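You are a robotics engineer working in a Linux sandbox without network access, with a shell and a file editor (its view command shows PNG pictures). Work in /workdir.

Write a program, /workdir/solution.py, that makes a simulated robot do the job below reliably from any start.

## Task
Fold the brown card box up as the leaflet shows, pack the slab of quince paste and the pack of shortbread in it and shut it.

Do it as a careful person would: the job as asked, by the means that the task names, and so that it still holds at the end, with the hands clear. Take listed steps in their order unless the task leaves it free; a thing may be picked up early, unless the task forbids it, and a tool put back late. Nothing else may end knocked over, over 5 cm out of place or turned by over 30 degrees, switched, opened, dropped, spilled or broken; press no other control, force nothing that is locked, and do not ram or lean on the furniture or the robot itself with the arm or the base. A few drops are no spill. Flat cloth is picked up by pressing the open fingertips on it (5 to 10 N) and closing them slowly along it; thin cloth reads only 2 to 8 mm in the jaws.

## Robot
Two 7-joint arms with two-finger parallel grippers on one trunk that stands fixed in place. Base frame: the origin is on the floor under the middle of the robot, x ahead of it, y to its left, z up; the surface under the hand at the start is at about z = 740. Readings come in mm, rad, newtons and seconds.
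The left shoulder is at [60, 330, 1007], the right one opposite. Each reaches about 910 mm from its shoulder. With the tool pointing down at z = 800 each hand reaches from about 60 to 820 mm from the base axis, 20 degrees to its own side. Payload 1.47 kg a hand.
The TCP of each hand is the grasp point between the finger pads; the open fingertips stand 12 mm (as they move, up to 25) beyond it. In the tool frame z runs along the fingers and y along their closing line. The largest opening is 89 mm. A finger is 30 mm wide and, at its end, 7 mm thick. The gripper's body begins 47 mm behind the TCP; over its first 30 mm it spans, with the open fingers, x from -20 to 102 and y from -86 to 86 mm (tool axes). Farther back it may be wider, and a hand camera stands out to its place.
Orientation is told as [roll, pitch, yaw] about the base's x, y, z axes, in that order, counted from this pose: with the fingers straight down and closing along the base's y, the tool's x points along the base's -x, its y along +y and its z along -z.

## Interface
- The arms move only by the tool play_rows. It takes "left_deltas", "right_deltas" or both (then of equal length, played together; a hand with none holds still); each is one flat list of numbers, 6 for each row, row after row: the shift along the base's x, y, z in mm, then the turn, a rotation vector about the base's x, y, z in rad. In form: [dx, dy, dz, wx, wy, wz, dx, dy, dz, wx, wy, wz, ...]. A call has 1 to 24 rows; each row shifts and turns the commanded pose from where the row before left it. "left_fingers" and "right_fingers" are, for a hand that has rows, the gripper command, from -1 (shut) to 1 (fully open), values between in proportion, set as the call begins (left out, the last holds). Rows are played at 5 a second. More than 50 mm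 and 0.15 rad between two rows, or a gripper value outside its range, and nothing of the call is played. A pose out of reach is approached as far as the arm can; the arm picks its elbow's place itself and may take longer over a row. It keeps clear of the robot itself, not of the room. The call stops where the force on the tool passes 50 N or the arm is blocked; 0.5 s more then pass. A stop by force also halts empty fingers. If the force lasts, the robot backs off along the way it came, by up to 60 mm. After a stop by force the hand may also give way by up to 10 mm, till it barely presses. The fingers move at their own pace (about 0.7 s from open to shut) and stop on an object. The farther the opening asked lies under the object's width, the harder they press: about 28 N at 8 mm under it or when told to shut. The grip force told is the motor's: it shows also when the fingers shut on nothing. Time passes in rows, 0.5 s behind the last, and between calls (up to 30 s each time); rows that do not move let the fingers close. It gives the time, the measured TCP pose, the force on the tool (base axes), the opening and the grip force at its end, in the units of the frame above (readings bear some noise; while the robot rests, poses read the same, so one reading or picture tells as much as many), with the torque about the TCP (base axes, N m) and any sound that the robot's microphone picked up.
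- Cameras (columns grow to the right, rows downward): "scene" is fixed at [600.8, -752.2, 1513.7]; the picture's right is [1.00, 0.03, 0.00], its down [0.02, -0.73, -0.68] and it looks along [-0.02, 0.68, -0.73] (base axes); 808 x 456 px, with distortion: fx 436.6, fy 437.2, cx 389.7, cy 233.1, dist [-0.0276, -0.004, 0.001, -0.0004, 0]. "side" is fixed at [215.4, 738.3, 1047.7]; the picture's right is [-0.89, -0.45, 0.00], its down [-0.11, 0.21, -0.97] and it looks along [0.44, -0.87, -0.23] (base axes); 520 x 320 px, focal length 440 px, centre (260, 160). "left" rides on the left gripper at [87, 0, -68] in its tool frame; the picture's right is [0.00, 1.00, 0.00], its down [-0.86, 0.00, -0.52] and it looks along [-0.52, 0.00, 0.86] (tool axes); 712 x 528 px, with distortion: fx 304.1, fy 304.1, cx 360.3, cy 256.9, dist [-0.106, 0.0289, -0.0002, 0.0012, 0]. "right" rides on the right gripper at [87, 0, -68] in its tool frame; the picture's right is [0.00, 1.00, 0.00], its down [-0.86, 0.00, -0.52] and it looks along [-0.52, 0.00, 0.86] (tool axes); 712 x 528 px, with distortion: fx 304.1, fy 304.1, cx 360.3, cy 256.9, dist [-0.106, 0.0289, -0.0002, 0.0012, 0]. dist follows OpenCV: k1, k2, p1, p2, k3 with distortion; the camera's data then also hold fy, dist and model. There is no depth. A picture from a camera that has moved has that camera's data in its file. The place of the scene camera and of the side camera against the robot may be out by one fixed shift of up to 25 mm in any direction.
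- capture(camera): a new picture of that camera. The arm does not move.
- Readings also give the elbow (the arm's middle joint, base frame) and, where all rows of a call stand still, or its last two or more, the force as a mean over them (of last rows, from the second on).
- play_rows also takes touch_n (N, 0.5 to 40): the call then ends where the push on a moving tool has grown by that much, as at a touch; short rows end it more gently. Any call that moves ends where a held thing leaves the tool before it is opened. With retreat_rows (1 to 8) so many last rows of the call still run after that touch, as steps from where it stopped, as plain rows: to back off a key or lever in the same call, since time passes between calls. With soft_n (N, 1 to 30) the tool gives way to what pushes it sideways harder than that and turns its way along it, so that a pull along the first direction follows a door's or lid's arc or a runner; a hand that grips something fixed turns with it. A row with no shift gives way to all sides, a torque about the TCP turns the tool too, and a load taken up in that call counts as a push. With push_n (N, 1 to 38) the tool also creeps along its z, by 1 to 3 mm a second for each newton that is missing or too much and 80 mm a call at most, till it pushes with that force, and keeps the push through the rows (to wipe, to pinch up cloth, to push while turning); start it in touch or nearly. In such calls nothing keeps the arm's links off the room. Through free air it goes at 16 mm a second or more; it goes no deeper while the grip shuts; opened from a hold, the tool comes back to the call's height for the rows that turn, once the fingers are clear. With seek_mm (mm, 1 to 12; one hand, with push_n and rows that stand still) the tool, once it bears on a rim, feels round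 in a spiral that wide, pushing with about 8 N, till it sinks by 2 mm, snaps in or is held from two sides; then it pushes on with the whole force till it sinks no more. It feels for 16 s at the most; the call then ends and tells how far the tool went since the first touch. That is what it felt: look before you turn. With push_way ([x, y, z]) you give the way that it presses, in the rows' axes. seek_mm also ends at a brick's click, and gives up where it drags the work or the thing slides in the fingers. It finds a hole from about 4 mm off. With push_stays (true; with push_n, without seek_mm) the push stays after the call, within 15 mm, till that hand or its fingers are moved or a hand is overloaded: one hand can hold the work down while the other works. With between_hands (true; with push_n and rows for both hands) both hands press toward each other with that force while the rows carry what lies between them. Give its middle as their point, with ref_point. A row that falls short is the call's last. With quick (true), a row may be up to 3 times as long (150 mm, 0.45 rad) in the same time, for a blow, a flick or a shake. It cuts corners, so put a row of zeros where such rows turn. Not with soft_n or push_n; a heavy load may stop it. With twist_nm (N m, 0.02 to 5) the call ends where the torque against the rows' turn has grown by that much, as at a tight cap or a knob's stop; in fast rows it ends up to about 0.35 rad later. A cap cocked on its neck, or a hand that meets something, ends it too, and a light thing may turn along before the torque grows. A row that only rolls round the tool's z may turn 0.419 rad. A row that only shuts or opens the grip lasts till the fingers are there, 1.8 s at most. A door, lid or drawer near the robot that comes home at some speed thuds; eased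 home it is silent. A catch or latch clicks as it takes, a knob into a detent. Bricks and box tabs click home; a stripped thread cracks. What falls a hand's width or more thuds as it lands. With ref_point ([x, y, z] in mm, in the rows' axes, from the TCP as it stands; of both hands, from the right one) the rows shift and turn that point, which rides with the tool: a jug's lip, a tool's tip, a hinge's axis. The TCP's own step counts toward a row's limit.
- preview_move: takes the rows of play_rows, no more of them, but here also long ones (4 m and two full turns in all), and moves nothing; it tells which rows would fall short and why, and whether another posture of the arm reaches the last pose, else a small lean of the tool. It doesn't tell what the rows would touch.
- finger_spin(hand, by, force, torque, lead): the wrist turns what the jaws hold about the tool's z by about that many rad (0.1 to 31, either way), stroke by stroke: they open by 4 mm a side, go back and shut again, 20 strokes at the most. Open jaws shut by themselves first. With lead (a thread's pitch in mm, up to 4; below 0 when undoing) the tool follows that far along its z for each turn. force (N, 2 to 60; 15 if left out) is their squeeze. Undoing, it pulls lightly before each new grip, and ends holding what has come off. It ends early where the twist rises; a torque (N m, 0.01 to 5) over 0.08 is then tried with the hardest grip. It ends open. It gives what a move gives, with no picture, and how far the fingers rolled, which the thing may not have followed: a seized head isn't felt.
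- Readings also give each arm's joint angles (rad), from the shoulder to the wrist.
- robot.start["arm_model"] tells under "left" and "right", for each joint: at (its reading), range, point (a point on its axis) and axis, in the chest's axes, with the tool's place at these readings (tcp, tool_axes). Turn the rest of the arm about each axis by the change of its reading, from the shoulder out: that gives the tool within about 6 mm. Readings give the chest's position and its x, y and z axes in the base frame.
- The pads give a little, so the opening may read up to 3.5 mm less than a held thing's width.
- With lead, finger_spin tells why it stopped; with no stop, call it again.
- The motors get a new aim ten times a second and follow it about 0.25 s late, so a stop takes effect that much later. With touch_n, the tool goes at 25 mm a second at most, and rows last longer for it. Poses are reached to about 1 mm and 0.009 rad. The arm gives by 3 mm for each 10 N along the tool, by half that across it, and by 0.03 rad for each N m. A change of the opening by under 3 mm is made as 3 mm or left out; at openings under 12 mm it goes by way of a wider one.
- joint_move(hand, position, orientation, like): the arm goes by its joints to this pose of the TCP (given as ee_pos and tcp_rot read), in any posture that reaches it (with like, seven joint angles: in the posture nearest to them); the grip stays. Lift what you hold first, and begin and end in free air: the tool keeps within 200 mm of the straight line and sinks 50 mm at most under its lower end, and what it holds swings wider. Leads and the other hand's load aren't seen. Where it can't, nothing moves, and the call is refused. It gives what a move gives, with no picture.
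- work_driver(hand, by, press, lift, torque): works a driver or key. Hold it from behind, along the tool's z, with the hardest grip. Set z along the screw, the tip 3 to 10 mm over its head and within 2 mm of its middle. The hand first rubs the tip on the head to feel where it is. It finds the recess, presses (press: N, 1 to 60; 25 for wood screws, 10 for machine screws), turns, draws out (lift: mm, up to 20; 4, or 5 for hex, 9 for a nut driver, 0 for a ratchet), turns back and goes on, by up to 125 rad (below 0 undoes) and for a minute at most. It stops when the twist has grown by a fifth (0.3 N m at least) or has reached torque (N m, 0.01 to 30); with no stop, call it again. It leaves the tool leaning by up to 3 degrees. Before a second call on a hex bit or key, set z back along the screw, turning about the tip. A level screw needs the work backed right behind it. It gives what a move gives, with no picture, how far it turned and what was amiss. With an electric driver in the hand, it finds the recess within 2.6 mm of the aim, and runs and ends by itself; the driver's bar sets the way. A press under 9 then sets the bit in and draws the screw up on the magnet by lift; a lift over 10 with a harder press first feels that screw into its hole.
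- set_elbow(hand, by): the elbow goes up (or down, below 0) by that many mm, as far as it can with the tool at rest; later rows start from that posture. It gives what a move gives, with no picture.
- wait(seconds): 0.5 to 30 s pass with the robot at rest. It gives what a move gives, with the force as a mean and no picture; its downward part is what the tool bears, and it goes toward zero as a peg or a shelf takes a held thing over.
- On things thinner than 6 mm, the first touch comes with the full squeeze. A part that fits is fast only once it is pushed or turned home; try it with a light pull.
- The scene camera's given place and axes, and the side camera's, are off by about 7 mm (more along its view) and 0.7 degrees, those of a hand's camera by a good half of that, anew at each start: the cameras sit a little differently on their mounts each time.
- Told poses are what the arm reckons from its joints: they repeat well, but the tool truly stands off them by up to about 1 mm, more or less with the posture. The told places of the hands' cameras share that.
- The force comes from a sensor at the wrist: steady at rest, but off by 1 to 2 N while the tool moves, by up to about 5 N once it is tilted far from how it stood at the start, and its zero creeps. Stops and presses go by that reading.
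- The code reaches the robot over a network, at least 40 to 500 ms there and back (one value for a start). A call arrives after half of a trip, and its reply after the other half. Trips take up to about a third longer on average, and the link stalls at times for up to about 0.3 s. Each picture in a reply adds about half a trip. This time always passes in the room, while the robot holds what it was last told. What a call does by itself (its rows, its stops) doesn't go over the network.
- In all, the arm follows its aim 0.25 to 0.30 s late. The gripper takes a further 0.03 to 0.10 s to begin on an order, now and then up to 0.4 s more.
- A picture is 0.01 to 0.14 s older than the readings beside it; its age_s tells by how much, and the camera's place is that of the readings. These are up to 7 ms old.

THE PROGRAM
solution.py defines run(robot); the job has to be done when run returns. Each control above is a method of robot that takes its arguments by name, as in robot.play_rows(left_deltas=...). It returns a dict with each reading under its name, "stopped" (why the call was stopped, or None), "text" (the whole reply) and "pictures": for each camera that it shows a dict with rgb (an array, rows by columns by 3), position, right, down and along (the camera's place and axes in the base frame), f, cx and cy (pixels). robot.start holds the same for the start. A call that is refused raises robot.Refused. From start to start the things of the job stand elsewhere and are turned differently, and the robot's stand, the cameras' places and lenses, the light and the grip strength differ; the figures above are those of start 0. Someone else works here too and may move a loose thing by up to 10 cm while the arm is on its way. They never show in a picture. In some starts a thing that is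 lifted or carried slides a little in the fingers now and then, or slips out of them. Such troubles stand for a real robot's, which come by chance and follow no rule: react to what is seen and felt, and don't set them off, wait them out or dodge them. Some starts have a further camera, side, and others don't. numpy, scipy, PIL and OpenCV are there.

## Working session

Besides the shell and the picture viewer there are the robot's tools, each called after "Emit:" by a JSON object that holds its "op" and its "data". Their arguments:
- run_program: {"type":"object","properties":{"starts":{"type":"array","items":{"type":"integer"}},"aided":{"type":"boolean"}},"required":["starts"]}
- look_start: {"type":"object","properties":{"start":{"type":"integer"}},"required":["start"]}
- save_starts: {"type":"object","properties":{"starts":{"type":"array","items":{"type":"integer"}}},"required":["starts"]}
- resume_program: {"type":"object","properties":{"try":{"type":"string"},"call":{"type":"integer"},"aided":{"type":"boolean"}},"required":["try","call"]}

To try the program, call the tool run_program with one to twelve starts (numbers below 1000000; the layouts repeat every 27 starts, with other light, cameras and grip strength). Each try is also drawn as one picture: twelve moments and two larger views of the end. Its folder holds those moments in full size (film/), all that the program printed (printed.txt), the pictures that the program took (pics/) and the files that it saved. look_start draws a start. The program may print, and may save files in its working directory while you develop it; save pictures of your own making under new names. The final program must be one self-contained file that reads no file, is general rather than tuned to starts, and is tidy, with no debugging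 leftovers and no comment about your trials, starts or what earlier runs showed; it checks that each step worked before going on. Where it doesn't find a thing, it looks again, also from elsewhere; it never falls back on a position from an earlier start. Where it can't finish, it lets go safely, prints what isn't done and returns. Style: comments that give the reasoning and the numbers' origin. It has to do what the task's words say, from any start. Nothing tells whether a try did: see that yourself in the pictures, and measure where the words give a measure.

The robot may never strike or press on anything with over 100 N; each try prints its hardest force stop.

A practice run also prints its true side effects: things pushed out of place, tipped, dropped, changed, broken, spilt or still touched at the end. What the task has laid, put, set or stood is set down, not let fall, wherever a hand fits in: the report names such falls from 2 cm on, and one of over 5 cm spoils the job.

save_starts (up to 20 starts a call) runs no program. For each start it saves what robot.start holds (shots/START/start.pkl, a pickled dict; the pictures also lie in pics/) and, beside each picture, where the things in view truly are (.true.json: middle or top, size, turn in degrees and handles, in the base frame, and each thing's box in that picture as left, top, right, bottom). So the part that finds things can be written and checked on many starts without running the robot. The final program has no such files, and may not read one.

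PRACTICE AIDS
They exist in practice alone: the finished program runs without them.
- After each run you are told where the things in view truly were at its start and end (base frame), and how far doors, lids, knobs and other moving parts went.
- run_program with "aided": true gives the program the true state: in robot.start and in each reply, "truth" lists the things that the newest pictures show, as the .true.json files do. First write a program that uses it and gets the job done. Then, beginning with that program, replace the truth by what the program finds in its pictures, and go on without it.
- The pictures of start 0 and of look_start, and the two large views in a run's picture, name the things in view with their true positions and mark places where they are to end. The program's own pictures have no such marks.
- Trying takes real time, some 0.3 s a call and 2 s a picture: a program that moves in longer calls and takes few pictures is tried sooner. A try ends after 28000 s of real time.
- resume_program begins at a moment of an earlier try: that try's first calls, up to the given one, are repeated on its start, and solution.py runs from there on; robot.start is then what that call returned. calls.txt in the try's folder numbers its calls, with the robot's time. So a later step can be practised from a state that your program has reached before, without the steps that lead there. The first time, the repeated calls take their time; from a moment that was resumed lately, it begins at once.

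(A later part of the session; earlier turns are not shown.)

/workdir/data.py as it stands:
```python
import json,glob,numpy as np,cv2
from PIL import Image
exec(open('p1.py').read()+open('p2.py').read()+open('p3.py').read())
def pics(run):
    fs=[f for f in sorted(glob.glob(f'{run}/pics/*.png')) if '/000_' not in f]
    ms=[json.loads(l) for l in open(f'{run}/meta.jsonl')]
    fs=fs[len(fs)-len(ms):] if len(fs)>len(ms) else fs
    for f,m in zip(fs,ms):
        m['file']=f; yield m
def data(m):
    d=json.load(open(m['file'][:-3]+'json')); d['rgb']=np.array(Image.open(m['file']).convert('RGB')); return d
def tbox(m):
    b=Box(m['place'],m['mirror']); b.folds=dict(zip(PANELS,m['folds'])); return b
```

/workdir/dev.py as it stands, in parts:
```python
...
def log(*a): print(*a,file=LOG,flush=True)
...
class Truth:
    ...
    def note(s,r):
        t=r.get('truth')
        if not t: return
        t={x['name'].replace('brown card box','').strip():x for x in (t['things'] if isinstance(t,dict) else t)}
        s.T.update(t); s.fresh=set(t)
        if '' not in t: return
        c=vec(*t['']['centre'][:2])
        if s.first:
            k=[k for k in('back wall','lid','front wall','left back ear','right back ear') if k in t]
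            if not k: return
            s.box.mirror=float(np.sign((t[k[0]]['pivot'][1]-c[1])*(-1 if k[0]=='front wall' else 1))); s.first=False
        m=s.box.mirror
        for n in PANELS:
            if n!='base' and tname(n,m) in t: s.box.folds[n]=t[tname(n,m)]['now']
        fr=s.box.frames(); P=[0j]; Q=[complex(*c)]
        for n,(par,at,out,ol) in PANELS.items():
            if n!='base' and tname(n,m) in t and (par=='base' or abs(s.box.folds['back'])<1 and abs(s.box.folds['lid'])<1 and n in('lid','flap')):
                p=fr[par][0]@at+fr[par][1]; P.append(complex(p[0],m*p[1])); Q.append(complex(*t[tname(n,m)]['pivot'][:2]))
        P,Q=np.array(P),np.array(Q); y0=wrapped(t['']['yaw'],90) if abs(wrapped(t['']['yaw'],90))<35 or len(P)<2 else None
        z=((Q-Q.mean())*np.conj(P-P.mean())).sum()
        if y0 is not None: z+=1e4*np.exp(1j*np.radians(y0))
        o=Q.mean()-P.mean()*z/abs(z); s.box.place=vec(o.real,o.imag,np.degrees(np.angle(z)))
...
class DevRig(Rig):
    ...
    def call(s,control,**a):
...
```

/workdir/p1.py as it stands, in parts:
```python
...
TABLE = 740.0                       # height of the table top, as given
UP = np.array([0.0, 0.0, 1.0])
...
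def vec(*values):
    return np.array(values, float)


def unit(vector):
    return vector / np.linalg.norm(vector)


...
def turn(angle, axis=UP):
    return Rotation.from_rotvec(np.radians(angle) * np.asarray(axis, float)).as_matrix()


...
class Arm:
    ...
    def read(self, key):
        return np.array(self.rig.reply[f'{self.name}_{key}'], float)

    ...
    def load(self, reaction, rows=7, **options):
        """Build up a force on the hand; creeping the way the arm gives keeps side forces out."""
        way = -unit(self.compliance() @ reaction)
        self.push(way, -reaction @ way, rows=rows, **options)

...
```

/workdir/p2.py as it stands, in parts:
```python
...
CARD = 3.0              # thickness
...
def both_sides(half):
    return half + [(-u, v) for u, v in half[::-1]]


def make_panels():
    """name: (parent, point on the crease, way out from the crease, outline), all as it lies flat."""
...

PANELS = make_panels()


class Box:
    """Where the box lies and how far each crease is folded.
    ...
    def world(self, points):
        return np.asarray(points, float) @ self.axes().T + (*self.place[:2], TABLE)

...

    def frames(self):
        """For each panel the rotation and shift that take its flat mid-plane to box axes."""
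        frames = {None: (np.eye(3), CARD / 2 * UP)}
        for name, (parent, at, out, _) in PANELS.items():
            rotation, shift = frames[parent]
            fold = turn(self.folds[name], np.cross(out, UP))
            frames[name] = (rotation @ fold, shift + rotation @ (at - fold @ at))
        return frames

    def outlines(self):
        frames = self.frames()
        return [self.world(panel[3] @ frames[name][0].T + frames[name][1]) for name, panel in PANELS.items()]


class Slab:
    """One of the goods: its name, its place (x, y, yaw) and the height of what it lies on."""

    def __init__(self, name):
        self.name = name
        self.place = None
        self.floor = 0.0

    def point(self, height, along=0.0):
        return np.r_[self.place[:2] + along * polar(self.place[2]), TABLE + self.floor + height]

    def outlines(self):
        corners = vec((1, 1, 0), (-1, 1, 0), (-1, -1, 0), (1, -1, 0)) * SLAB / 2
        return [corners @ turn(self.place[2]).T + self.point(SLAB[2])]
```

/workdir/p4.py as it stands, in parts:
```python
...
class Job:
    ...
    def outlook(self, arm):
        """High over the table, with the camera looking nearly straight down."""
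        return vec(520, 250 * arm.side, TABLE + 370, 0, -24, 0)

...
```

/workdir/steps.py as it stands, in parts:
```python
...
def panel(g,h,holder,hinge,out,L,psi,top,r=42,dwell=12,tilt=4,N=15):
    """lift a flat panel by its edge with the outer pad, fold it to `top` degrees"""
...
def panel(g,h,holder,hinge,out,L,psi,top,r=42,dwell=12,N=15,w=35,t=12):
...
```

```bash
cd /workdir && cp p2.py old/p2_ctx4.py && cp p3.py old/p3_ctx4.py && cp p4.py old/p4_ctx4.py && cp dev.py old/dev_ctx4.py && python3 - <<'E'
s=open('p2.py').read()
s=s.replace('''PANELS = make_panels()

''','''def rim_of(outline, spacing=5.0):
    """Points along a panel's edges on both of its faces, and the way the edge runs at each."""
    points, ways = [], []
    for start, end in zip(outline, np.roll(outline, -1, 0)):
        way, length = unit(end - start), np.linalg.norm(end - start)
        for along in np.linspace(3, length - 3, max(1, int(length / spacing))):
            points += [start + along * way + face * CARD / 2 * UP for face in (-1, 1)]
            ways += [way, way]
    return np.array(points), np.array(ways)


PANELS = make_panels()
RIMS = {name: rim_of(panel[3]) for name, panel in PANELS.items()}

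''')
a=s.index('    def frames(self):'); b=s.index('class Slab')
s=s[:a]+'''    def frames(self):
        """For each panel the rotation and shift that take its flat mid-plane to the robot's axes."""
        frames = {None: (self.axes(), self.world(CARD / 2 * UP))}
        for name, (parent, at, out, _) in PANELS.items():
            rotation, shift = frames[parent]
            fold = turn(self.folds[name], np.cross(out, UP))
            frames[name] = (rotation @ fold, shift + rotation @ (at - fold @ at))
        del frames[None]
        return frames

    def outlines(self):
        return [PANELS[name][3] @ rotation.T + shift for name, (rotation, shift) in self.frames().items()]

    def rim(self):
        frames = self.frames().items()
        return (np.vstack([RIMS[name][0] @ rotation.T + shift for name, (rotation, shift) in frames]),
                np.vstack([RIMS[name][1] @ rotation.T for name, (rotation, _) in frames]))

    def in_line(self, eye, points, beyond=np.inf):
        """Which of the rays from the eye through these points meet card, short of `beyond` times their length."""
        meets = np.zeros(len(points), bool)
        for name, (rotation, shift) in self.frames().items():
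            outline = PANELS[name][3]
            start, rays = (eye - shift) @ rotation, (points - eye) @ rotation
            inwards = np.cross(UP, np.roll(outline, -1, 0) - outline)
            inwards *= np.sign(inwards[0] @ (outline[2] - outline[0]))
            for face in (-CARD / 2, CARD / 2):
                reach = (face - start[2]) / (rays[:, 2] + 1e-9)
                inside = (start + reach[:, None] * rays) @ inwards.T >= (outline * inwards).sum(1)
                meets |= inside.all(1) & (reach > 0) & (reach < beyond)
        return meets


'''+s[b:]
open('p2.py','w').write(s)
s=open('dev.py').read()
s=s.replace("fr=s.box.frames(); P=[0j]","b0=Box(); b0.folds=s.box.folds; fr=b0.frames(); P=[0j]")
open('dev.py','w').write(s)
E
cat > p3.py <<'E'
# ------------------------------------------------------------------------------------------------
# Seeing. Colours are logarithms (red over green, blue over green, green) less those of the table,
# which takes out each camera's cast and the light's strength.

CELL = 4.0                                  # the table is mapped from above in cells of this size
MAP_X, MAP_Y = np.meshgrid(np.arange(200, 1050, CELL), np.arange(-850, 850, CELL), indexing='ij')
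WARMTH = vec(1.0, 0.35, 0.0)                # 0 on the table, in its shadows too, and 0.13 on card


def painted(outlines):
    """The map's cells that these outlines cover."""
    mask = np.zeros(MAP_X.shape, np.uint8)
    for outline in outlines:
        cells = (outline[:, 1::-1] - (MAP_Y[0, 0], MAP_X[0, 0])) / CELL
        cv2.fillConvexPoly(mask, np.round(cells * 16).astype(np.int32), 1, cv2.LINE_8, 4)
    return mask > 0


def distance_to(mask):
    return CELL * cv2.distanceTransform((~mask).astype(np.uint8), cv2.DIST_L2, 5)


def is_table(colours):
    return (abs(colours @ WARMTH) < 0.06) & (abs(colours[..., 1]) < 0.17) & (colours[..., 2] > -1.0)


def is_card(colours):
    return (colours @ WARMTH > 0.07) & (colours[..., 2] > -1.7)


class Camera:
    """What is learnt about a hand's camera: how it sits off its told place, and the table's colour."""

    def __init__(self):
        self.mount = np.zeros(6)    # shift in mm and turn in degrees, in its own axes
        self.table = np.zeros(3)


class Picture:
    def __init__(self, data, camera):
        self.data, self.camera = data, camera
        logs = np.log(cv2.GaussianBlur(data['rgb'].astype(np.float32), (0, 0), 0.7) + 8)
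        self.logs = np.dstack([logs[..., 0] - logs[..., 1], logs[..., 2] - logs[..., 1], logs[..., 1]])

    def frame(self):
        axes = np.array([self.data[key] for key in ('right', 'down', 'along')], float).T
        return self.data['position'] + axes @ self.camera.mount[:3], axes @ turn(1.0, self.camera.mount[3:])

    def pixels(self, points):
        eye, axes = self.frame()
        seen = (points - eye) @ axes
        depth = np.maximum(seen[..., 2], 1e-3)
        x, y = np.clip(seen[..., 0] / depth, -3, 3), np.clip(seen[..., 1] / depth, -3, 3)
        k1, k2, p1, p2, k3 = self.data.get('dist', np.zeros(5))
        r = x * x + y * y
        gain = 1 + r * (k1 + r * (k2 + r * k3))
        x, y = x * gain + 2 * p1 * x * y + p2 * (r + 2 * x * x), y * gain + p1 * (r + 2 * y * y) + 2 * p2 * x * y
        return np.stack([self.data['cx'] + self.data['f'] * x, self.data['cy'] + self.data.get('fy', self.data['f']) * y], -1)

    def colours(self, pixels):
        """The colours at a table of pixels; NaN outside the picture."""
        logs = cv2.remap(self.logs, pixels.astype(np.float32), None, cv2.INTER_LINEAR, borderValue=(np.nan,) * 3)
        return logs - self.camera.table

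    def from_above(self, height):
        return self.colours(self.pixels(np.dstack([MAP_X, MAP_Y, np.full(MAP_X.shape, TABLE + height)])))

    def learn_table(self):
        """The table is the yellower half of what lies straight under the outlook."""
        middle = self.from_above(0)[(MAP_X > 500) & (MAP_X < 750) & (abs(MAP_Y) < 550)] + self.camera.table
        middle = middle[middle[:, 1] < -0.12]
        yellow = middle[:, 2] - 4 * middle[:, 0]
        self.camera.table = np.median(middle[yellow > np.median(yellow)], 0)

    def find_edges(self, box, table_edge, reach):
        """Look for card's edge against the table within `reach` pixels of the model's outline.

        Returns the numbers of the rim's points that were found, their pixels and the outline's
        normals there, and how many points ought to have been found.
        """
        eye, _ = self.frame()
        points, ways = box.rim()
        outwards = np.cross(ways, points - eye)
        outwards /= np.linalg.norm(outwards, axis=1)[:, None]
        outwards[box.in_line(eye, points + 0.2 * outwards)] *= -1
        behind = eye + (points - eye) * (eye[2] - TABLE) / np.maximum(eye[2] - points[:, 2:], 1)
        at = self.pixels(points)
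        good = (behind[:, 0] > table_edge + 4) & np.all((at > 8) & (at < vec(*self.logs.shape[1::-1]) - 8), 1)
        good &= np.linalg.norm(points - eye, axis=1) < 450 + (eye[2] - TABLE) / 2
        for gap in (0.2, 3, 7):
            good &= ~box.in_line(eye, points + gap * outwards)
        numbers = np.flatnonzero(good)
        if len(numbers) == 0:
            return numbers, np.zeros((0, 2)), np.zeros((0, 2)), 0
        at = at[numbers]
        along = self.pixels(points[numbers] + ways[numbers]) - at
        along /= np.linalg.norm(along, axis=1)[:, None]
        normals = along[:, ::-1] * (1, -1)
        normals *= np.sign(((self.pixels(points[numbers] + outwards[numbers]) - at) * normals).sum(1))[:, None]

        offsets = np.arange(-reach - 5, reach + 6)
        lines = at[:, None] + offsets[:, None] * normals[:, None]
        profiles = np.mean([self.colours(lines + shift * along[:, None]) for shift in (-3, -1, 1, 3)], 0)
        means = (profiles[:, :-2] + profiles[:, 1:-1] + profiles[:, 2:]) / 3
        inside, outside = means[:, :-8], means[:, 8:]
        warmth = np.minimum(profiles @ WARMTH, 0.14)
        steps = (warmth[:, 3:-7] + warmth[:, 4:-6] - warmth[:, 6:-4] - warmth[:, 7:-3]) / 2
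        steps = np.where(is_card(inside) & is_table(outside), steps, 0)
        best = steps.argmax(1)
        rows = np.arange(len(best))
        before, peak, after = (steps[rows, np.clip(best + k, 0, 2 * reach)] for k in (-1, 0, 1))
        offsets = best - reach + (after - before) / (2 * (2 * peak - before - after) + 1e-9)
        found = peak > 0.04
        unhidden = np.nanmin(means[:, reach:reach + 9, 2], axis=1) > -1.7       # the hands are black
        return numbers[found], (at + offsets[:, None] * normals)[found], normals[found], int((unhidden | found).sum())


class Eyes:
    def __init__(self, rig):
        self.rig = rig
        self.cameras = {'left': Camera(), 'right': Camera()}
        self.table_edge = None

    def take(self, arm):
        return Picture(self.rig.call('capture', camera=arm.name)['pictures'][arm.name], self.cameras[arm.name])

    def fit(self, box, pictures, reaches=(14, 7, 4), doubt=(4.0, 4.0, 1.5), folds=(), mounts=False):
        """Move the model till its outline lies on the card's edges in the pictures.

        `doubt` is how far the box's place may be off; the named folds, and the cameras' mounts if
        asked, are fitted too. Returns how many points of the outline agree, and of how many.
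        """
        cameras = list(self.cameras.values()) if mounts else []
        start = np.r_[box.place, [box.folds[name] for name in folds], np.ravel([camera.mount for camera in cameras])]
        doubt = np.r_[doubt, [6.0] * len(folds), [3.0, 3.0, 3.0, 0.3, 0.3, 0.3] * len(cameras)]

        def misses(values):
            box.place = values[:3]
            box.folds.update(zip(folds, values[3:]))
            for camera, mount in zip(cameras, values[3 + len(folds):].reshape(-1, 6)):
                camera.mount = mount
            points = box.rim()[0]
            return np.concatenate([((picture.pixels(points[numbers]) - pixels) * normals).sum(1)
                                   for picture, (numbers, pixels, normals, _) in zip(pictures, edges)])

        values = start
        for reach in reaches:
            edges = [picture.find_edges(box, self.table_edge, reach) for picture in pictures]
            slopes = np.array([misses(values + step) - misses(values - step) for step in np.diag(doubt / 20)]).T * 10
            miss, change, off = misses(values), np.zeros(len(values)), (values - start) / doubt
            for scale in np.geomspace(reach / 2, 1.0, 8):
                # Neighbouring points share their errors, so ten of them count as one with 1 pixel of doubt.
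                weights = 0.1 / (1 + ((miss + slopes @ change) / scale) ** 2)
                change = -np.linalg.solve((slopes.T * weights) @ slopes + np.eye(len(values)), (slopes.T * weights) @ miss + off)
            values = values + change * doubt
            miss = misses(values)
        return int((abs(miss) < 2.5).sum()), sum(edge[3] for edge in edges)


E
cat > t2.py <<'E'
from data import *
import sys,time,warnings
warnings.simplefilter('ignore')
np.set_printoptions(precision=1,suppress=True,linewidth=200)
EDGE={'14':468,'24':430,'7':430,'12':430,'23':430,'26':470,'2':430,'18':430}
def setup(r,verbose=True):
    ms=list(pics(r)); E=Eyes(None)
    P=[Picture(data(m),E.cameras[m['cam']]) for m in ms]
    for p in P[:2]: p.learn_table()
    bare=np.any([is_table(p.from_above(0)) for p in P[:2]],0)
    bare = cv2.morphologyEx(bare.astype(np.uint8), cv2.MORPH_OPEN, np.ones((7, 3)))[:, abs(MAP_Y[0]) < 600]
    E.table_edge=float(np.percentile(MAP_X[bare.argmax(0)[bare.any(0)], 0],25)) - CELL / 2
    k=[i for i,m in enumerate(ms) if m['tag']=='calib']
    if k:
        k=[k[0]-2,k[0]-1]+k; b=tbox(ms[k[-1]]); t=b.place.copy(); b.place=b.place+(4,-3,1); t0=time.time()
        n=E.fit(b,[P[i] for i in k],(24,12,6,4),(10,10,3),mounts=True)
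        if verbose: print(r,'edge',E.table_edge,n,b.place-t,*[np.array2string(c.mount,precision=2) for c in E.cameras.values()],f'{time.time()-t0:.1f}s')
    return ms,P,E,k
if __name__=='__main__':
  for r in sorted(glob.glob('runs/04[28]*')): setup(r)
E
python3 t2.py
```

```text
runs/042_start18 edge 406.0 (1090, 1303) [0.5 0.8 0.1] [-0.64  1.84  3.82  0.18  0.53 -0.09] [-1.66 -1.16  1.2  -0.1  -0.51  0.19] 0.7s
runs/042_start2 edge 402.0 (1087, 1307) [-1.  -0.9 -0.3] [-3.38 -1.69  5.16 -0.01  0.26 -0.17] [ 1.76  4.52 -4.61  0.06  0.37  0.21] 0.6s
runs/048_start12 edge 454.0 (1095, 1281) [-0.2 -1.4 -0.2] [-0.6   3.64  4.31 -0.32  0.4  -0.1 ] [-1.62 -2.93  8.66 -0.19 -0.13 -0.15] 0.6s
runs/048_start14 edge 454.0 (1074, 1274) [-0.3  1.3  0.1] [-0.13 -0.34  1.8   0.15  0.12 -0.1 ] [ 0.58 -1.25 10.87  0.03 -0.28 -0.14] 0.6s
runs/048_start23 edge 354.0 (1148, 1327) [-0.5  0.5  0.1] [-1.56 -1.59  0.79  0.04  0.46  0.1 ] [ 6.71  1.4  -2.45 -0.13 -0.14  0.26] 0.6s
runs/048_start24 edge 358.0 (1613, 1937) [ 0.5 -0.2  0.2] [-2.51  2.49  3.31 -0.29  0.17  0.17] [-5.99 -0.14 -4.47  0.23  0.25 -0.03] 0.6s
runs/048_start26 edge 506.0 (1135, 1352) [-0.3  0.2 -0.1] [-5.29  2.89 -2.52  0.04  0.23 -0.6 ] [ 0.26  1.09  1.64  0.07 -0.05  0.15] 0.6s
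runs/048_start7 edge 454.0 (1121, 1290) [ 0.3 -0.3 -0.2] [-0.95 -0.18  4.16  0.11  0.19 -0.23] [-3.06 -1.66  3.2   0.05 -0.07 -0.03] 0.6s
```

```bash
cd /workdir && cat > t3.py <<'E'
from t2 import *
import collections
R=collections.defaultdict(list)
for r in sorted(glob.glob('runs/04[28]*')):
    ms,P,E,k=setup(r,False)
    for i,(m,p) in enumerate(zip(ms,P)):
        if i<k[2] or m['tag'] in('slab',): continue
        b=tbox(m); t=b.place.copy(); b.place=b.place+np.random.randn(3)*(0.01,0.01,0.01)
        if len(sys.argv)>1: b.folds=dict(zip(PANELS,m['estfolds']))
        n=E.fit(b,[p]); j=sum(1 for x in ms[k[2]:i] if x['tag']==m['tag'])
        R[m['tag'],j].append(np.r_[b.place-t,n])
for key,v in R.items():
    v=np.array(v); print(key,len(v),'mean',v[:,:3].mean(0),'max',abs(v[:,:3]).max(0),'found',v[:,3].min().round(),v[:,3].mean().round(),'share %.2f %.2f'%((v[:,3]/(v[:,4]+1e-9)).min(),(v[:,3]/(v[:,4]+1e-9)).mean()))
E
python3 t3.py
```

```text
('calib', 0) 8 mean [-0.2 -0.2 -0. ] max [1.  2.4 0.4] found 102.0 123.0 share 0.71 0.81
('calib', 1) 8 mean [ 0.5  0.  -0.1] max [1.6 1.2 0.4] found 102.0 129.0 share 0.67 0.71
('calib', 2) 8 mean [ 0.3 -0.2 -0.2] max [1.1 1.5 0.5] found 99.0 118.0 share 0.75 0.81
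('calib', 3) 8 mean [-0.3 -0.2 -0. ] max [1.3 2.5 0.1] found 105.0 114.0 share 0.97 0.99
('calib', 4) 8 mean [ 2.1  0.1 -0.1] max [3.3 1.3 0.5] found 93.0 119.0 share 0.66 0.75
('calib', 5) 8 mean [-0.1  0.2 -0.1] max [1.2 1.3 0.4] found 133.0 152.0 share 0.82 0.87
('prehold', 0) 8 mean [-2.3  0.1 -0. ] max [3.3 2.7 0.6] found 86.0 96.0 share 0.95 0.96
('preprise', 0) 8 mean [ 0.1  0.5 -0.1] max [0.8 1.5 0.6] found 93.0 125.0 share 0.55 0.73
('prised', 0) 8 mean [ 0.4 -0.2  0.2] max [1.2 1.6 0.5] found 54.0 72.0 share 0.34 0.50
('folded', 0) 8 mean [ 2.   0.2 -0.1] max [2.7 2.2 0.3] found 58.0 92.0 share 0.38 0.58
('preprise', 1) 7 mean [-0.7  0.4 -0.1] max [2.7 2.2 0.7] found 38.0 86.0 share 0.37 0.67
('prised', 1) 7 mean [-1.  -0.  -0.1] max [1.9 1.7 0.4] found 10.0 30.0 share 0.19 0.57
('folded', 1) 7 mean [ 0.5  0.3 -0.1] max [0.9 1.2 0.2] found 105.0 125.0 share 0.60 0.72
('prehold', 1) 7 mean [-1.2  0.2  0. ] max [1.6 3.2 0.9] found 57.0 62.0 share 0.42 0.59
('preear', 0) 7 mean [-0.6 -0.   0. ] max [1.2 1.8 0.4] found 109.0 129.0 share 0.50 0.65
('ear', 0) 7 mean [-1.1 -0.3 -0. ] max [3.4 1.4 0.4] found 37.0 43.0 share 0.71 0.73
('preear', 1) 7 mean [-0.9 -0.4  0.2] max [1.3 2.  0.6] found 55.0 65.0 share 0.56 0.64
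('ear', 1) 7 mean [-0.5  0.   0.1] max [2.  1.5 0.8] found 69.0 72.0 share 0.57 0.74
('preear', 2) 7 mean [1.7 0.6 0.2] max [3.  2.8 0.8] found 36.0 43.0 share 0.38 0.44
('ear', 2) 7 mean [ 1.4  0.1 -0.1] max [2.4 1.6 0.7] found 78.0 91.0 share 0.53 0.62
('preear', 3) 7 mean [-0.5 -0.4 -0.2] max [1.9 3.  1.1] found 76.0 97.0 share 0.65 0.74
('ear', 3) 7 mean [-0.7 -0.2  0.1] max [2.5 1.4 0.5] found 21.0 36.0 share 0.57 0.75
('prehold', 2) 7 mean [-2.6  0.4 -0. ] max [3.7 4.  0.6] found 74.0 80.0 share 0.84 0.87
('preprise', 2) 7 mean [ 0.4 -0.3 -0.1] max [1.6 2.3 0.5] found 63.0 73.0 share 0.55 0.63
('prised', 2) 7 mean [ 0.4 -0.6 -0.2] max [1.6 2.4 0.5] found 30.0 50.0 share 0.33 0.48
('walltop', 0) 7 mean [ 0.1 -0.2  0.1] max [2.  1.7 0.6] found 47.0 58.0 share 0.51 0.61
('tucked', 0) 6 mean [-0.6 -0.1 -0.1] max [1.7 0.7 0.5] found 22.0 51.0 share 0.46 0.65
('tray', 0) 2 mean [ 1.5  0.2 -0.1] max [3.  0.3 0.1] found 36.0 52.0 share 0.40 0.43
('prehold', 3) 2 mean [0.3 1.1 0.1] max [0.5 1.1 0.2] found 79.0 81.0 share 0.54 0.63
('preprise', 3) 3 mean [ 0.4 -0.2  0.2] max [1.2 0.9 0.6] found 81.0 114.0 share 0.39 0.61
('prised', 3) 2 mean [0.1 0.1 0.3] max [0.6 0.4 0.3] found 62.0 63.0 share 0.48 0.53
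('folded', 2) 2 mean [ 0.4 -0.  -0. ] max [0.7 0.6 0.3] found 122.0 140.0 share 0.60 0.69
('preprise', 4) 2 mean [-1.5  0.4  0. ] max [1.8 1.  0.2] found 205.0 214.0 share 0.60 0.71
('prised', 4) 2 mean [-0.2  0.4 -0.1] max [0.3 0.9 0.5] found 74.0 78.0 share 0.50 0.66
('folded', 3) 2 mean [ 0.1  0.3 -0. ] max [0.2 0.8 0.3] found 167.0 175.0 share 0.73 0.74
('preprise', 5) 2 mean [ 1.  -0.1  0.1] max [1.3 1.3 0.3] found 83.0 86.0 share 0.52 0.55
('prised', 5) 2 mean [ 1.3 -0.2  0.1] max [1.5 1.4 0.3] found 66.0 72.0 share 0.43 0.53
('folded', 4) 2 mean [ 1.  -0.3  0.1] max [1.  1.  0.3] found 71.0 72.0 share 0.43 0.46
('prehold', 4) 2 mean [-0.6  0.6  0.2] max [1.2 1.2 0.2] found 99.0 100.0 share 0.74 0.78
('prepinch', 0) 2 mean [-0.1 -0.3  0.1] max [0.8 1.4 0.2] found 88.0 102.0 share 0.39 0.41
('backwall', 0) 2 mean [1.3 0.6 0.1] max [1.5 3.5 0.4] found 107.0 134.0 share 0.43 0.49
('inhand', 0) 2 mean [-0.7 -1.6 -0.2] max [1.1 3.2 0.5] found 41.0 62.0 share 0.44 0.59
('placed', 0) 2 mean [-0.5 -1.4 -0.2] max [0.9 3.  0.5] found 50.0 75.0 share 0.66 0.68
('inhand', 1) 2 mean [ 0.5  0.8 -0. ] max [1.9 1.4 0.1] found 30.0 38.0 share 0.26 0.38
('placed', 1) 2 mean [0.7 0.4 0.2] max [1.3 1.  0.4] found 67.0 96.0 share 0.40 0.50
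('prehold', 5) 2 mean [-0.6  0.5  0. ] max [1.3 1.4 0. ] found 91.0 102.0 share 0.71 0.76
('preshut', 0) 2 mean [ 0.8 -0.3 -0.1] max [1.  1.1 0.2] found 154.0 210.0 share 0.62 0.72
('shut', 0) 2 mean [ 0.8 -0.3 -0.1] max [0.9 1.9 0.5] found 200.0 207.0 share 0.79 0.81
('shut', 1) 2 mean [-0.8  0.4  0.2] max [1.2 1.  0.4] found 83.0 104.0 share 0.80 0.85
```

```bash
cd /workdir && cat > t4.py <<'E'
from t2 import *
r=sys.argv[1]; ms,P,E,k=setup(r,False)
ims=[]
for tag in sys.argv[2:]:
    tag,j=tag.split(':'); i=[i for i,m in enumerate(ms) if m['tag']==tag][int(j)]
    m,p=ms[i],P[i]; b=tbox(m); n,px,nr,c=p.find_edges(b,E.table_edge,8)
    S=2; im=cv2.resize(p.data['rgb'],None,fx=S,fy=S,interpolation=cv2.INTER_CUBIC)
    at=p.pixels(b.rim()[0])
    for a in at[n]: cv2.circle(im,tuple(((a+.5)*S-.5).round().astype(int).tolist()),1,(0,0,255),-1)
    for a in px: cv2.circle(im,tuple(((a+.5)*S-.5).round().astype(int).tolist()),1,(255,0,0),-1)
    ims.append(im[:800])
Image.fromarray(np.vstack(ims)).save('m.png')
E
python3 t4.py runs/048_start14 calib:4 prehold:0
```

```text
(no output)
```

View /workdir/m.png

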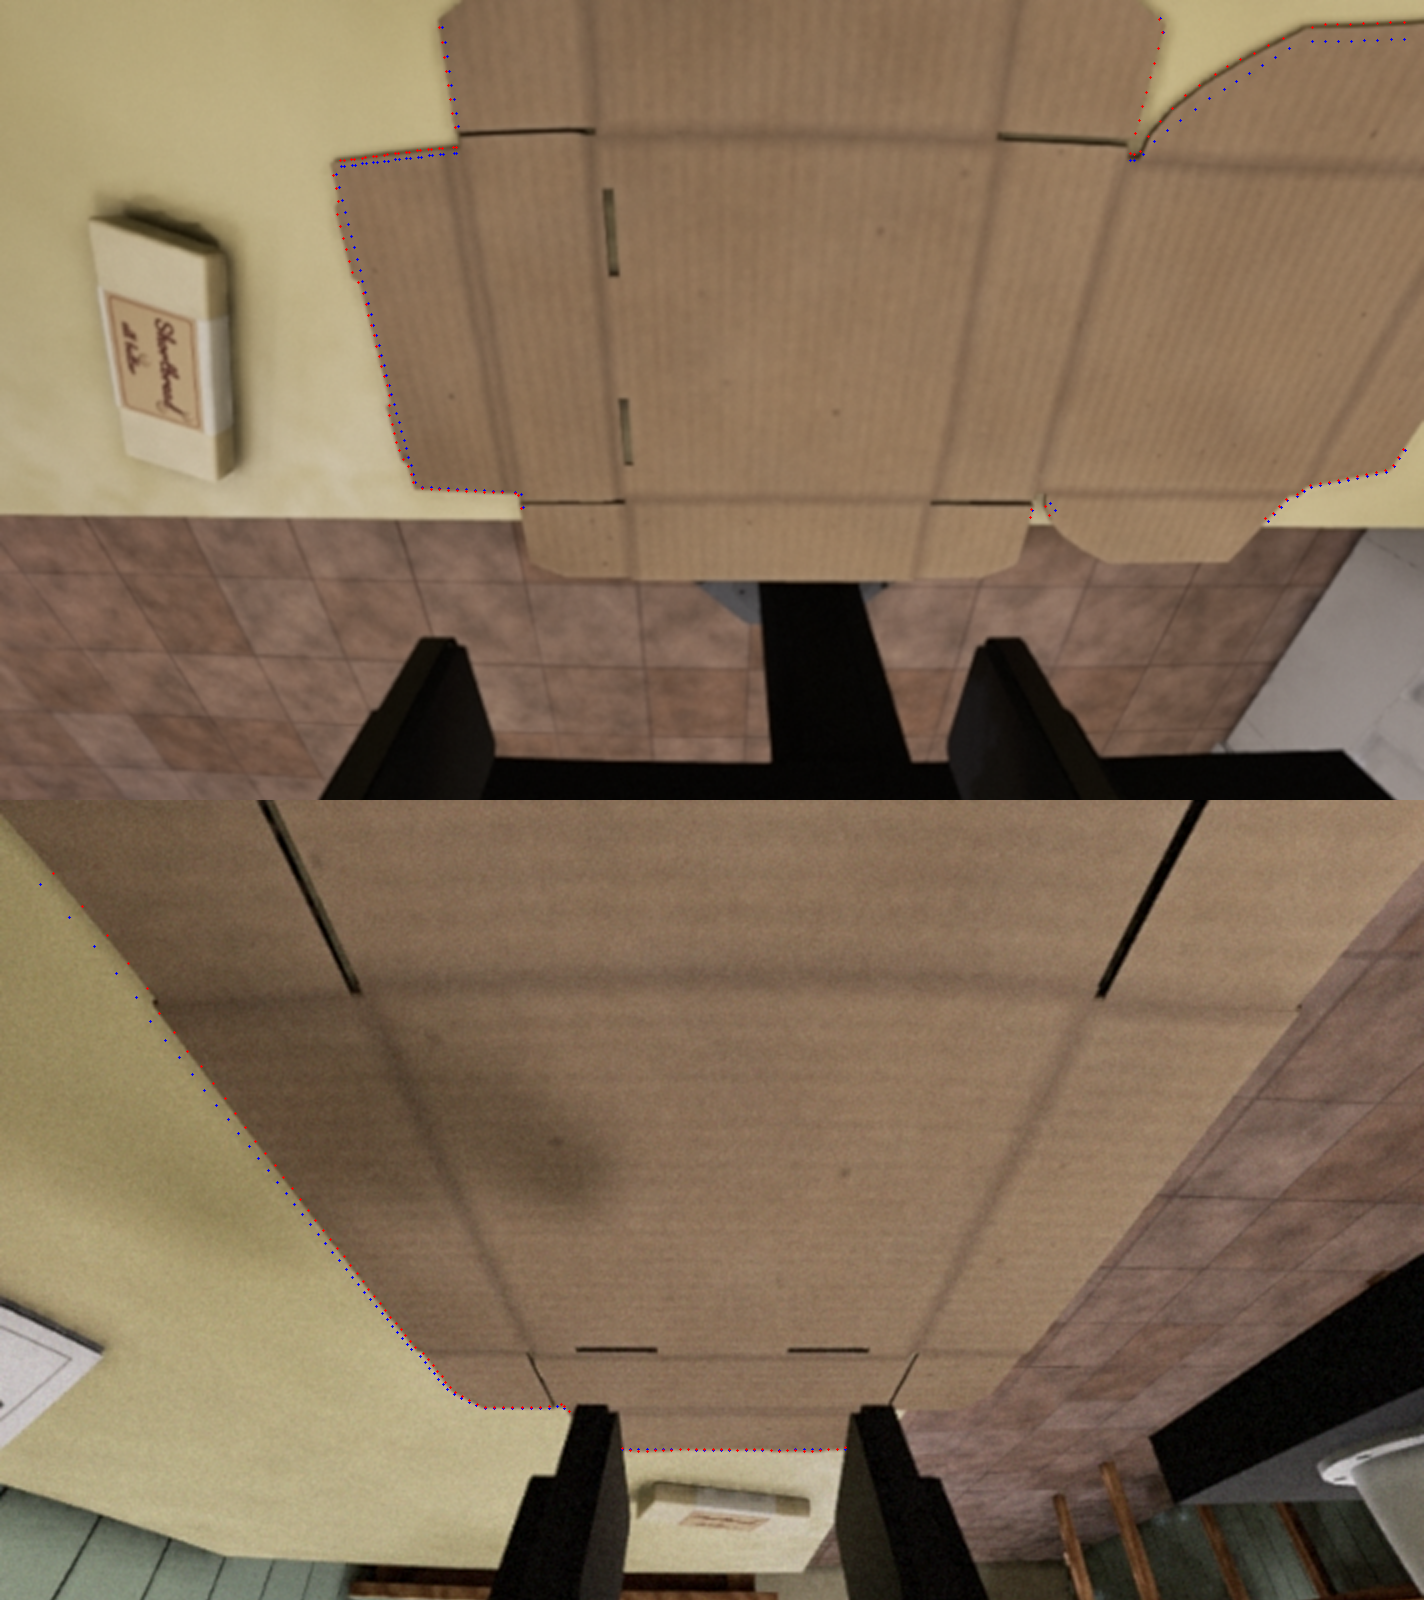

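```bash
cd /workdir && cat > t5.py <<'E'
from t2 import *
from scipy.optimize import least_squares
# rectified mean image in box frame with zero-mean mounts
U,V=np.meshgrid(np.arange(-150,150,1/3),np.arange(-215,365,1/3),indexing='ij')
acc=np.zeros(U.shape+(3,)); cnt=np.zeros(U.shape)
for r in sorted(glob.glob('runs/04[28]*')):
    ms,P,E,k=setup(r,False)
    for i in k[2:]:
        b=tbox(ms[i]); p=P[i]; W=b.world(np.dstack([U,V,0*U+3])); eye=p.frame()[0]
        im=cv2.remap(p.data['rgb'].astype('f4'),p.pixels(W).astype('f4'),None,cv2.INTER_LINEAR,borderValue=(np.nan,)*3)
        w=np.where(np.isfinite(im[...,0])&(im[...,0]>60)&(W[...,0]>E.table_edge+3),(200/np.linalg.norm(W-eye,axis=2))**6,0)
        acc+=np.nan_to_num(im)*w[...,None]; cnt+=w
im=(acc/(cnt[...,None]+1e-9)).clip(0,255).astype('u1').copy()
for o in Box().outlines():
    q=np.c_[(o[:,1]+215)*3,(o[:,0]+150)*3]; cv2.polylines(im,[np.round(q*16).astype('i4')],True,(0,0,255),1,cv2.LINE_AA,4)
Image.fromarray(im[420:]).save('m.png')
E
python3 t5.py; python3 - <<'E'
import json
t=json.load(open('/workdir/shots/0/pics/000_scene.true.json'))
t=t['things'] if isinstance(t,dict) else t
for x in t[:30]:
    if 'wing' in x['name'] or 'inner' in x['name'] or 'flap' in x['name']: print(x)
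E
```

```text
{'name': 'brown card box lid flap', 'centre': [567.0, 247.0, 741.0], 'handles': [[565.0, 263.0, 741.0]], 'moves': 'turns', 'axis': [0.99, 0.13, 0.0], 'pivot': [570.0, 224.0, 741.0], 'now': 0.0, 'shut_open': [90.0, 0.0], 'box': [396, 151, 412, 161]}
{'name': 'brown card box left lid wing', 'centre': [477.0, 134.0, 741.0], 'handles': [[458.0, 145.0, 741.0]], 'moves': 'turns', 'axis': [-0.13, 0.99, 0.0], 'pivot': [499.0, 133.0, 741.0], 'now': 0.0, 'shut_open': [90.0, 0.0], 'box': [340, 169, 349, 200]}
{'name': 'brown card box right lid wing', 'centre': [682.0, 160.0, 741.0], 'handles': [[698.0, 175.0, 741.0]], 'moves': 'turns', 'axis': [0.13, -0.99, 0.0], 'pivot': [661.0, 154.0, 741.0], 'now': 0.0, 'shut_open': [90.0, 0.0], 'box': [414, 162, 437, 199]}
{'name': 'brown card box inner wall', 'centre': [630.0, -252.0, 741.0], 'handles': [[632.0, -271.0, 741.0]], 'moves': 'turns', 'axis': [-0.99, -0.13, 0.0], 'pivot': [627.0, -225.0, 741.0], 'now': -0.0, 'shut_open': [90.0, 0.0], 'box': [368, 292, 450, 321]}
```

View /workdir/m.png

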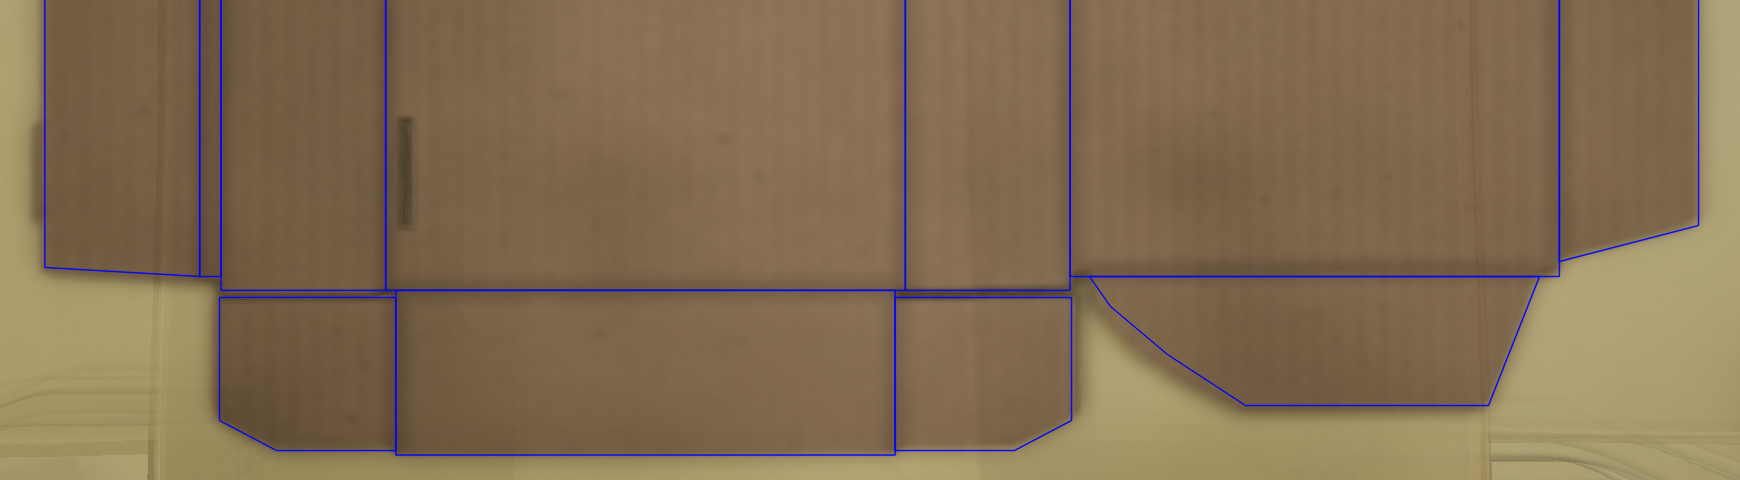

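```bash
cd /workdir && cat > t6.py <<'E'
import data as D, numpy as np, glob, warnings
warnings.simplefilter('ignore')
from data import *
from t2 import setup
np.set_printoptions(precision=1,suppress=True,linewidth=200)
P0=dict(ia=83.,ib=81.,ie=200.2,te=203.,t0=27.,t1=60.,su=141.5,eu=140.,ev=142.,c1=123.,c2=130.,w1=152.5,w2=169.,w3=188.,w4=199.,wu=126.,w5=282.,w6=298.,fa=77.,fb=65.,fe=351.,lh=82.,le=304.6)
def build(q):
    p=D.make_panels()
    def put(n,o,like=None): a=p[like or n]; p[n]=(a[0] if not like else like,a[1],a[2],np.c_[o,np.zeros(len(o))])
    put('top',both_sides([(q['ia'],-148.6),(q['ia'],-141.5)])); put('inner',both_sides([(q['ib'],-q['ie']),(q['ia'],-148.6)]))
    put('flap',both_sides([(q['fa'],q['le']),(q['fb'],q['fe'])])); put('lid',both_sides([(q['lh'],141.5),(q['lh'],q['le'])]))
    for su in(-1,1):
        put(('side',su),vec((86.6,-83.2),(q['su'],-83.2),(q['su'],83.2),(86.6,83.2))*(su,1))
        put(('wing',su),vec((82,146),(92,q['w1']),(108,q['w2']),(121,q['w3']),(q['wu'],q['w4']),(q['wu'],q['w5']),(82,q['w6']))*(su,1))
        for sv in(-1,1): put(('ear',su,sv),vec((89,83.2),(q['eu'],83.2),(q['eu'],q['c1']),(q['c2'],q['ev']),(89,q['ev']))*(su,sv))
        put(('tab',su),vec((q['t0'],-200),(q['t1'],-200),(q['t1'],-q['te']),(q['t0'],-q['te']))*(su,1),'inner')
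    return p
def rim2(o,o0):
    pts,ws=[],[]
    for a,b,a0,b0 in zip(o,np.roll(o,-1,0),o0,np.roll(o0,-1,0)):
        L=np.linalg.norm(b-a)
        for t in np.linspace(3,L-3,max(1,int(np.linalg.norm(b0-a0)/5))):
            pts+=[a+t*(b-a)/L+f*1.5*UP for f in(-1,1)]; ws+=[(b-a)/L]*2
    return np.array(pts),np.array(ws)
B0=build(P0)
def install(q):
    p=build(q); D.PANELS.update(p); D.RIMS.update({n:rim2(p[n][3],B0[n][3]) for n in p})
S=[]
for r in sorted(glob.glob('runs/04[28]*')):
    ms,P,E,k=setup(r,False); k=k[2:]+[k[-1]+1,k[-1]+2]; m=ms[k[0]]; S.append((E,[P[i] for i in k],m))
q=dict(P0); keys=[k for k in q if k not in('t0','t1')]; install(q)
BX=[Box(m['place'],m['mirror']) for _,_,m in S]
for it in range(5):
    H=np.eye(len(keys))/9; g=np.array([q[k]-P0[k] for k in keys])/9; rs=[]
    for (E,P,m),b in zip(S,BX):
        for c in E.cameras.values(): c.mount=np.zeros(6)
        b.place=vec(*m['place']); E.fit(b,P,(20,8,5),(0.7,0.7,0.15),mounts=True)
    edges=[[p.find_edges(b,E.table_edge,6) for p in P] for (E,P,m),b in zip(S,BX)]
    def res(i):
        (E,P,m),b=S[i],BX[i]; pts=b.rim()[0]
        return np.concatenate([((p.pixels(pts[n])-px)*nr).sum(1) for p,(n,px,nr,_) in zip(P,edges[i])])
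    R=[res(i) for i in range(len(S))]; JQ=[[] for _ in S]
    for k in keys:
        install({**q,k:q[k]+0.1})
        for i in range(len(S)): JQ[i].append((res(i)-R[i])/0.1)
    install(q)
    for i,((E,P,m),b) in enumerate(zip(S,BX)):
        J=[]; arrs=[b.place]+[c.mount for c in E.cameras.values()]
        for a in arrs:
            for j in range(len(a)): a[j]+=.02; J.append((res(i)-R[i])/.02); a[j]-=.02
        J=np.array(J).T; Q=np.array(JQ[i]).T; w=0.1/(1+R[i]**2); pr=1/np.r_[.7,.7,.15,[3,3,3,.3,.3,.3]*2]**2
        A=np.linalg.inv((J.T*w)@J+np.diag(pr)); C=(Q.T*w)@J; off=np.r_[b.place-m['place'],arrs[1],arrs[2]]
        H+=(Q.T*w)@Q-C@A@C.T; g+=(Q.T*w)@R[i]-C@A@((J.T*w)@R[i]+pr*off)
    d=-np.linalg.solve(H,g)
    for k,x in zip(keys,d): q[k]+=x
    install(q); R=np.concatenate(R); print(it,np.median(abs(R)).round(2),len(R))
print({k:round(float(v),1) for k,v in q.items()})
M=np.array([c.mount for E,_,_ in S for c in E.cameras.values()]); print(M.mean(0).round(2),M.std(0).round(2)); print(np.array([b.place-m['place'] for (E,P,m),b in zip(S,BX)]).T)
E
python3 t6.py
```

```text
0 0.49 8967
1 0.3 8844
2 0.27 8803
3 0.26 8758
4 0.26 8755
{'ia': 83.6, 'ib': 80.5, 'ie': 201.4, 'te': 204.0, 't0': 27.0, 't1': 60.0, 'su': 141.4, 'eu': 139.5, 'ev': 143.0, 'c1': 123.0, 'c2': 129.4, 'w1': 150.2, 'w2': 163.8, 'w3': 184.1, 'w4': 200.4, 'wu': 128.9, 'w5': 279.8, 'w6': 298.4, 'fa': 77.3, 'fb': 65.2, 'fe': 351.5, 'lh': 83.1, 'le': 304.8}
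[-1.1  0.2  0.7 -0.   0.1 -0. ] [2.6 2.5 4.2 0.1 0.2 0.2]
[[ 0.5 -0.4  0.1  0.2 -0.   0.   0.2  0.5]
 [ 0.3 -0.4 -0.7  0.4 -0.   0.   0.5  0.2]
 [ 0.  -0.1 -0.1 -0.  -0.   0.2  0.1 -0. ]]
```

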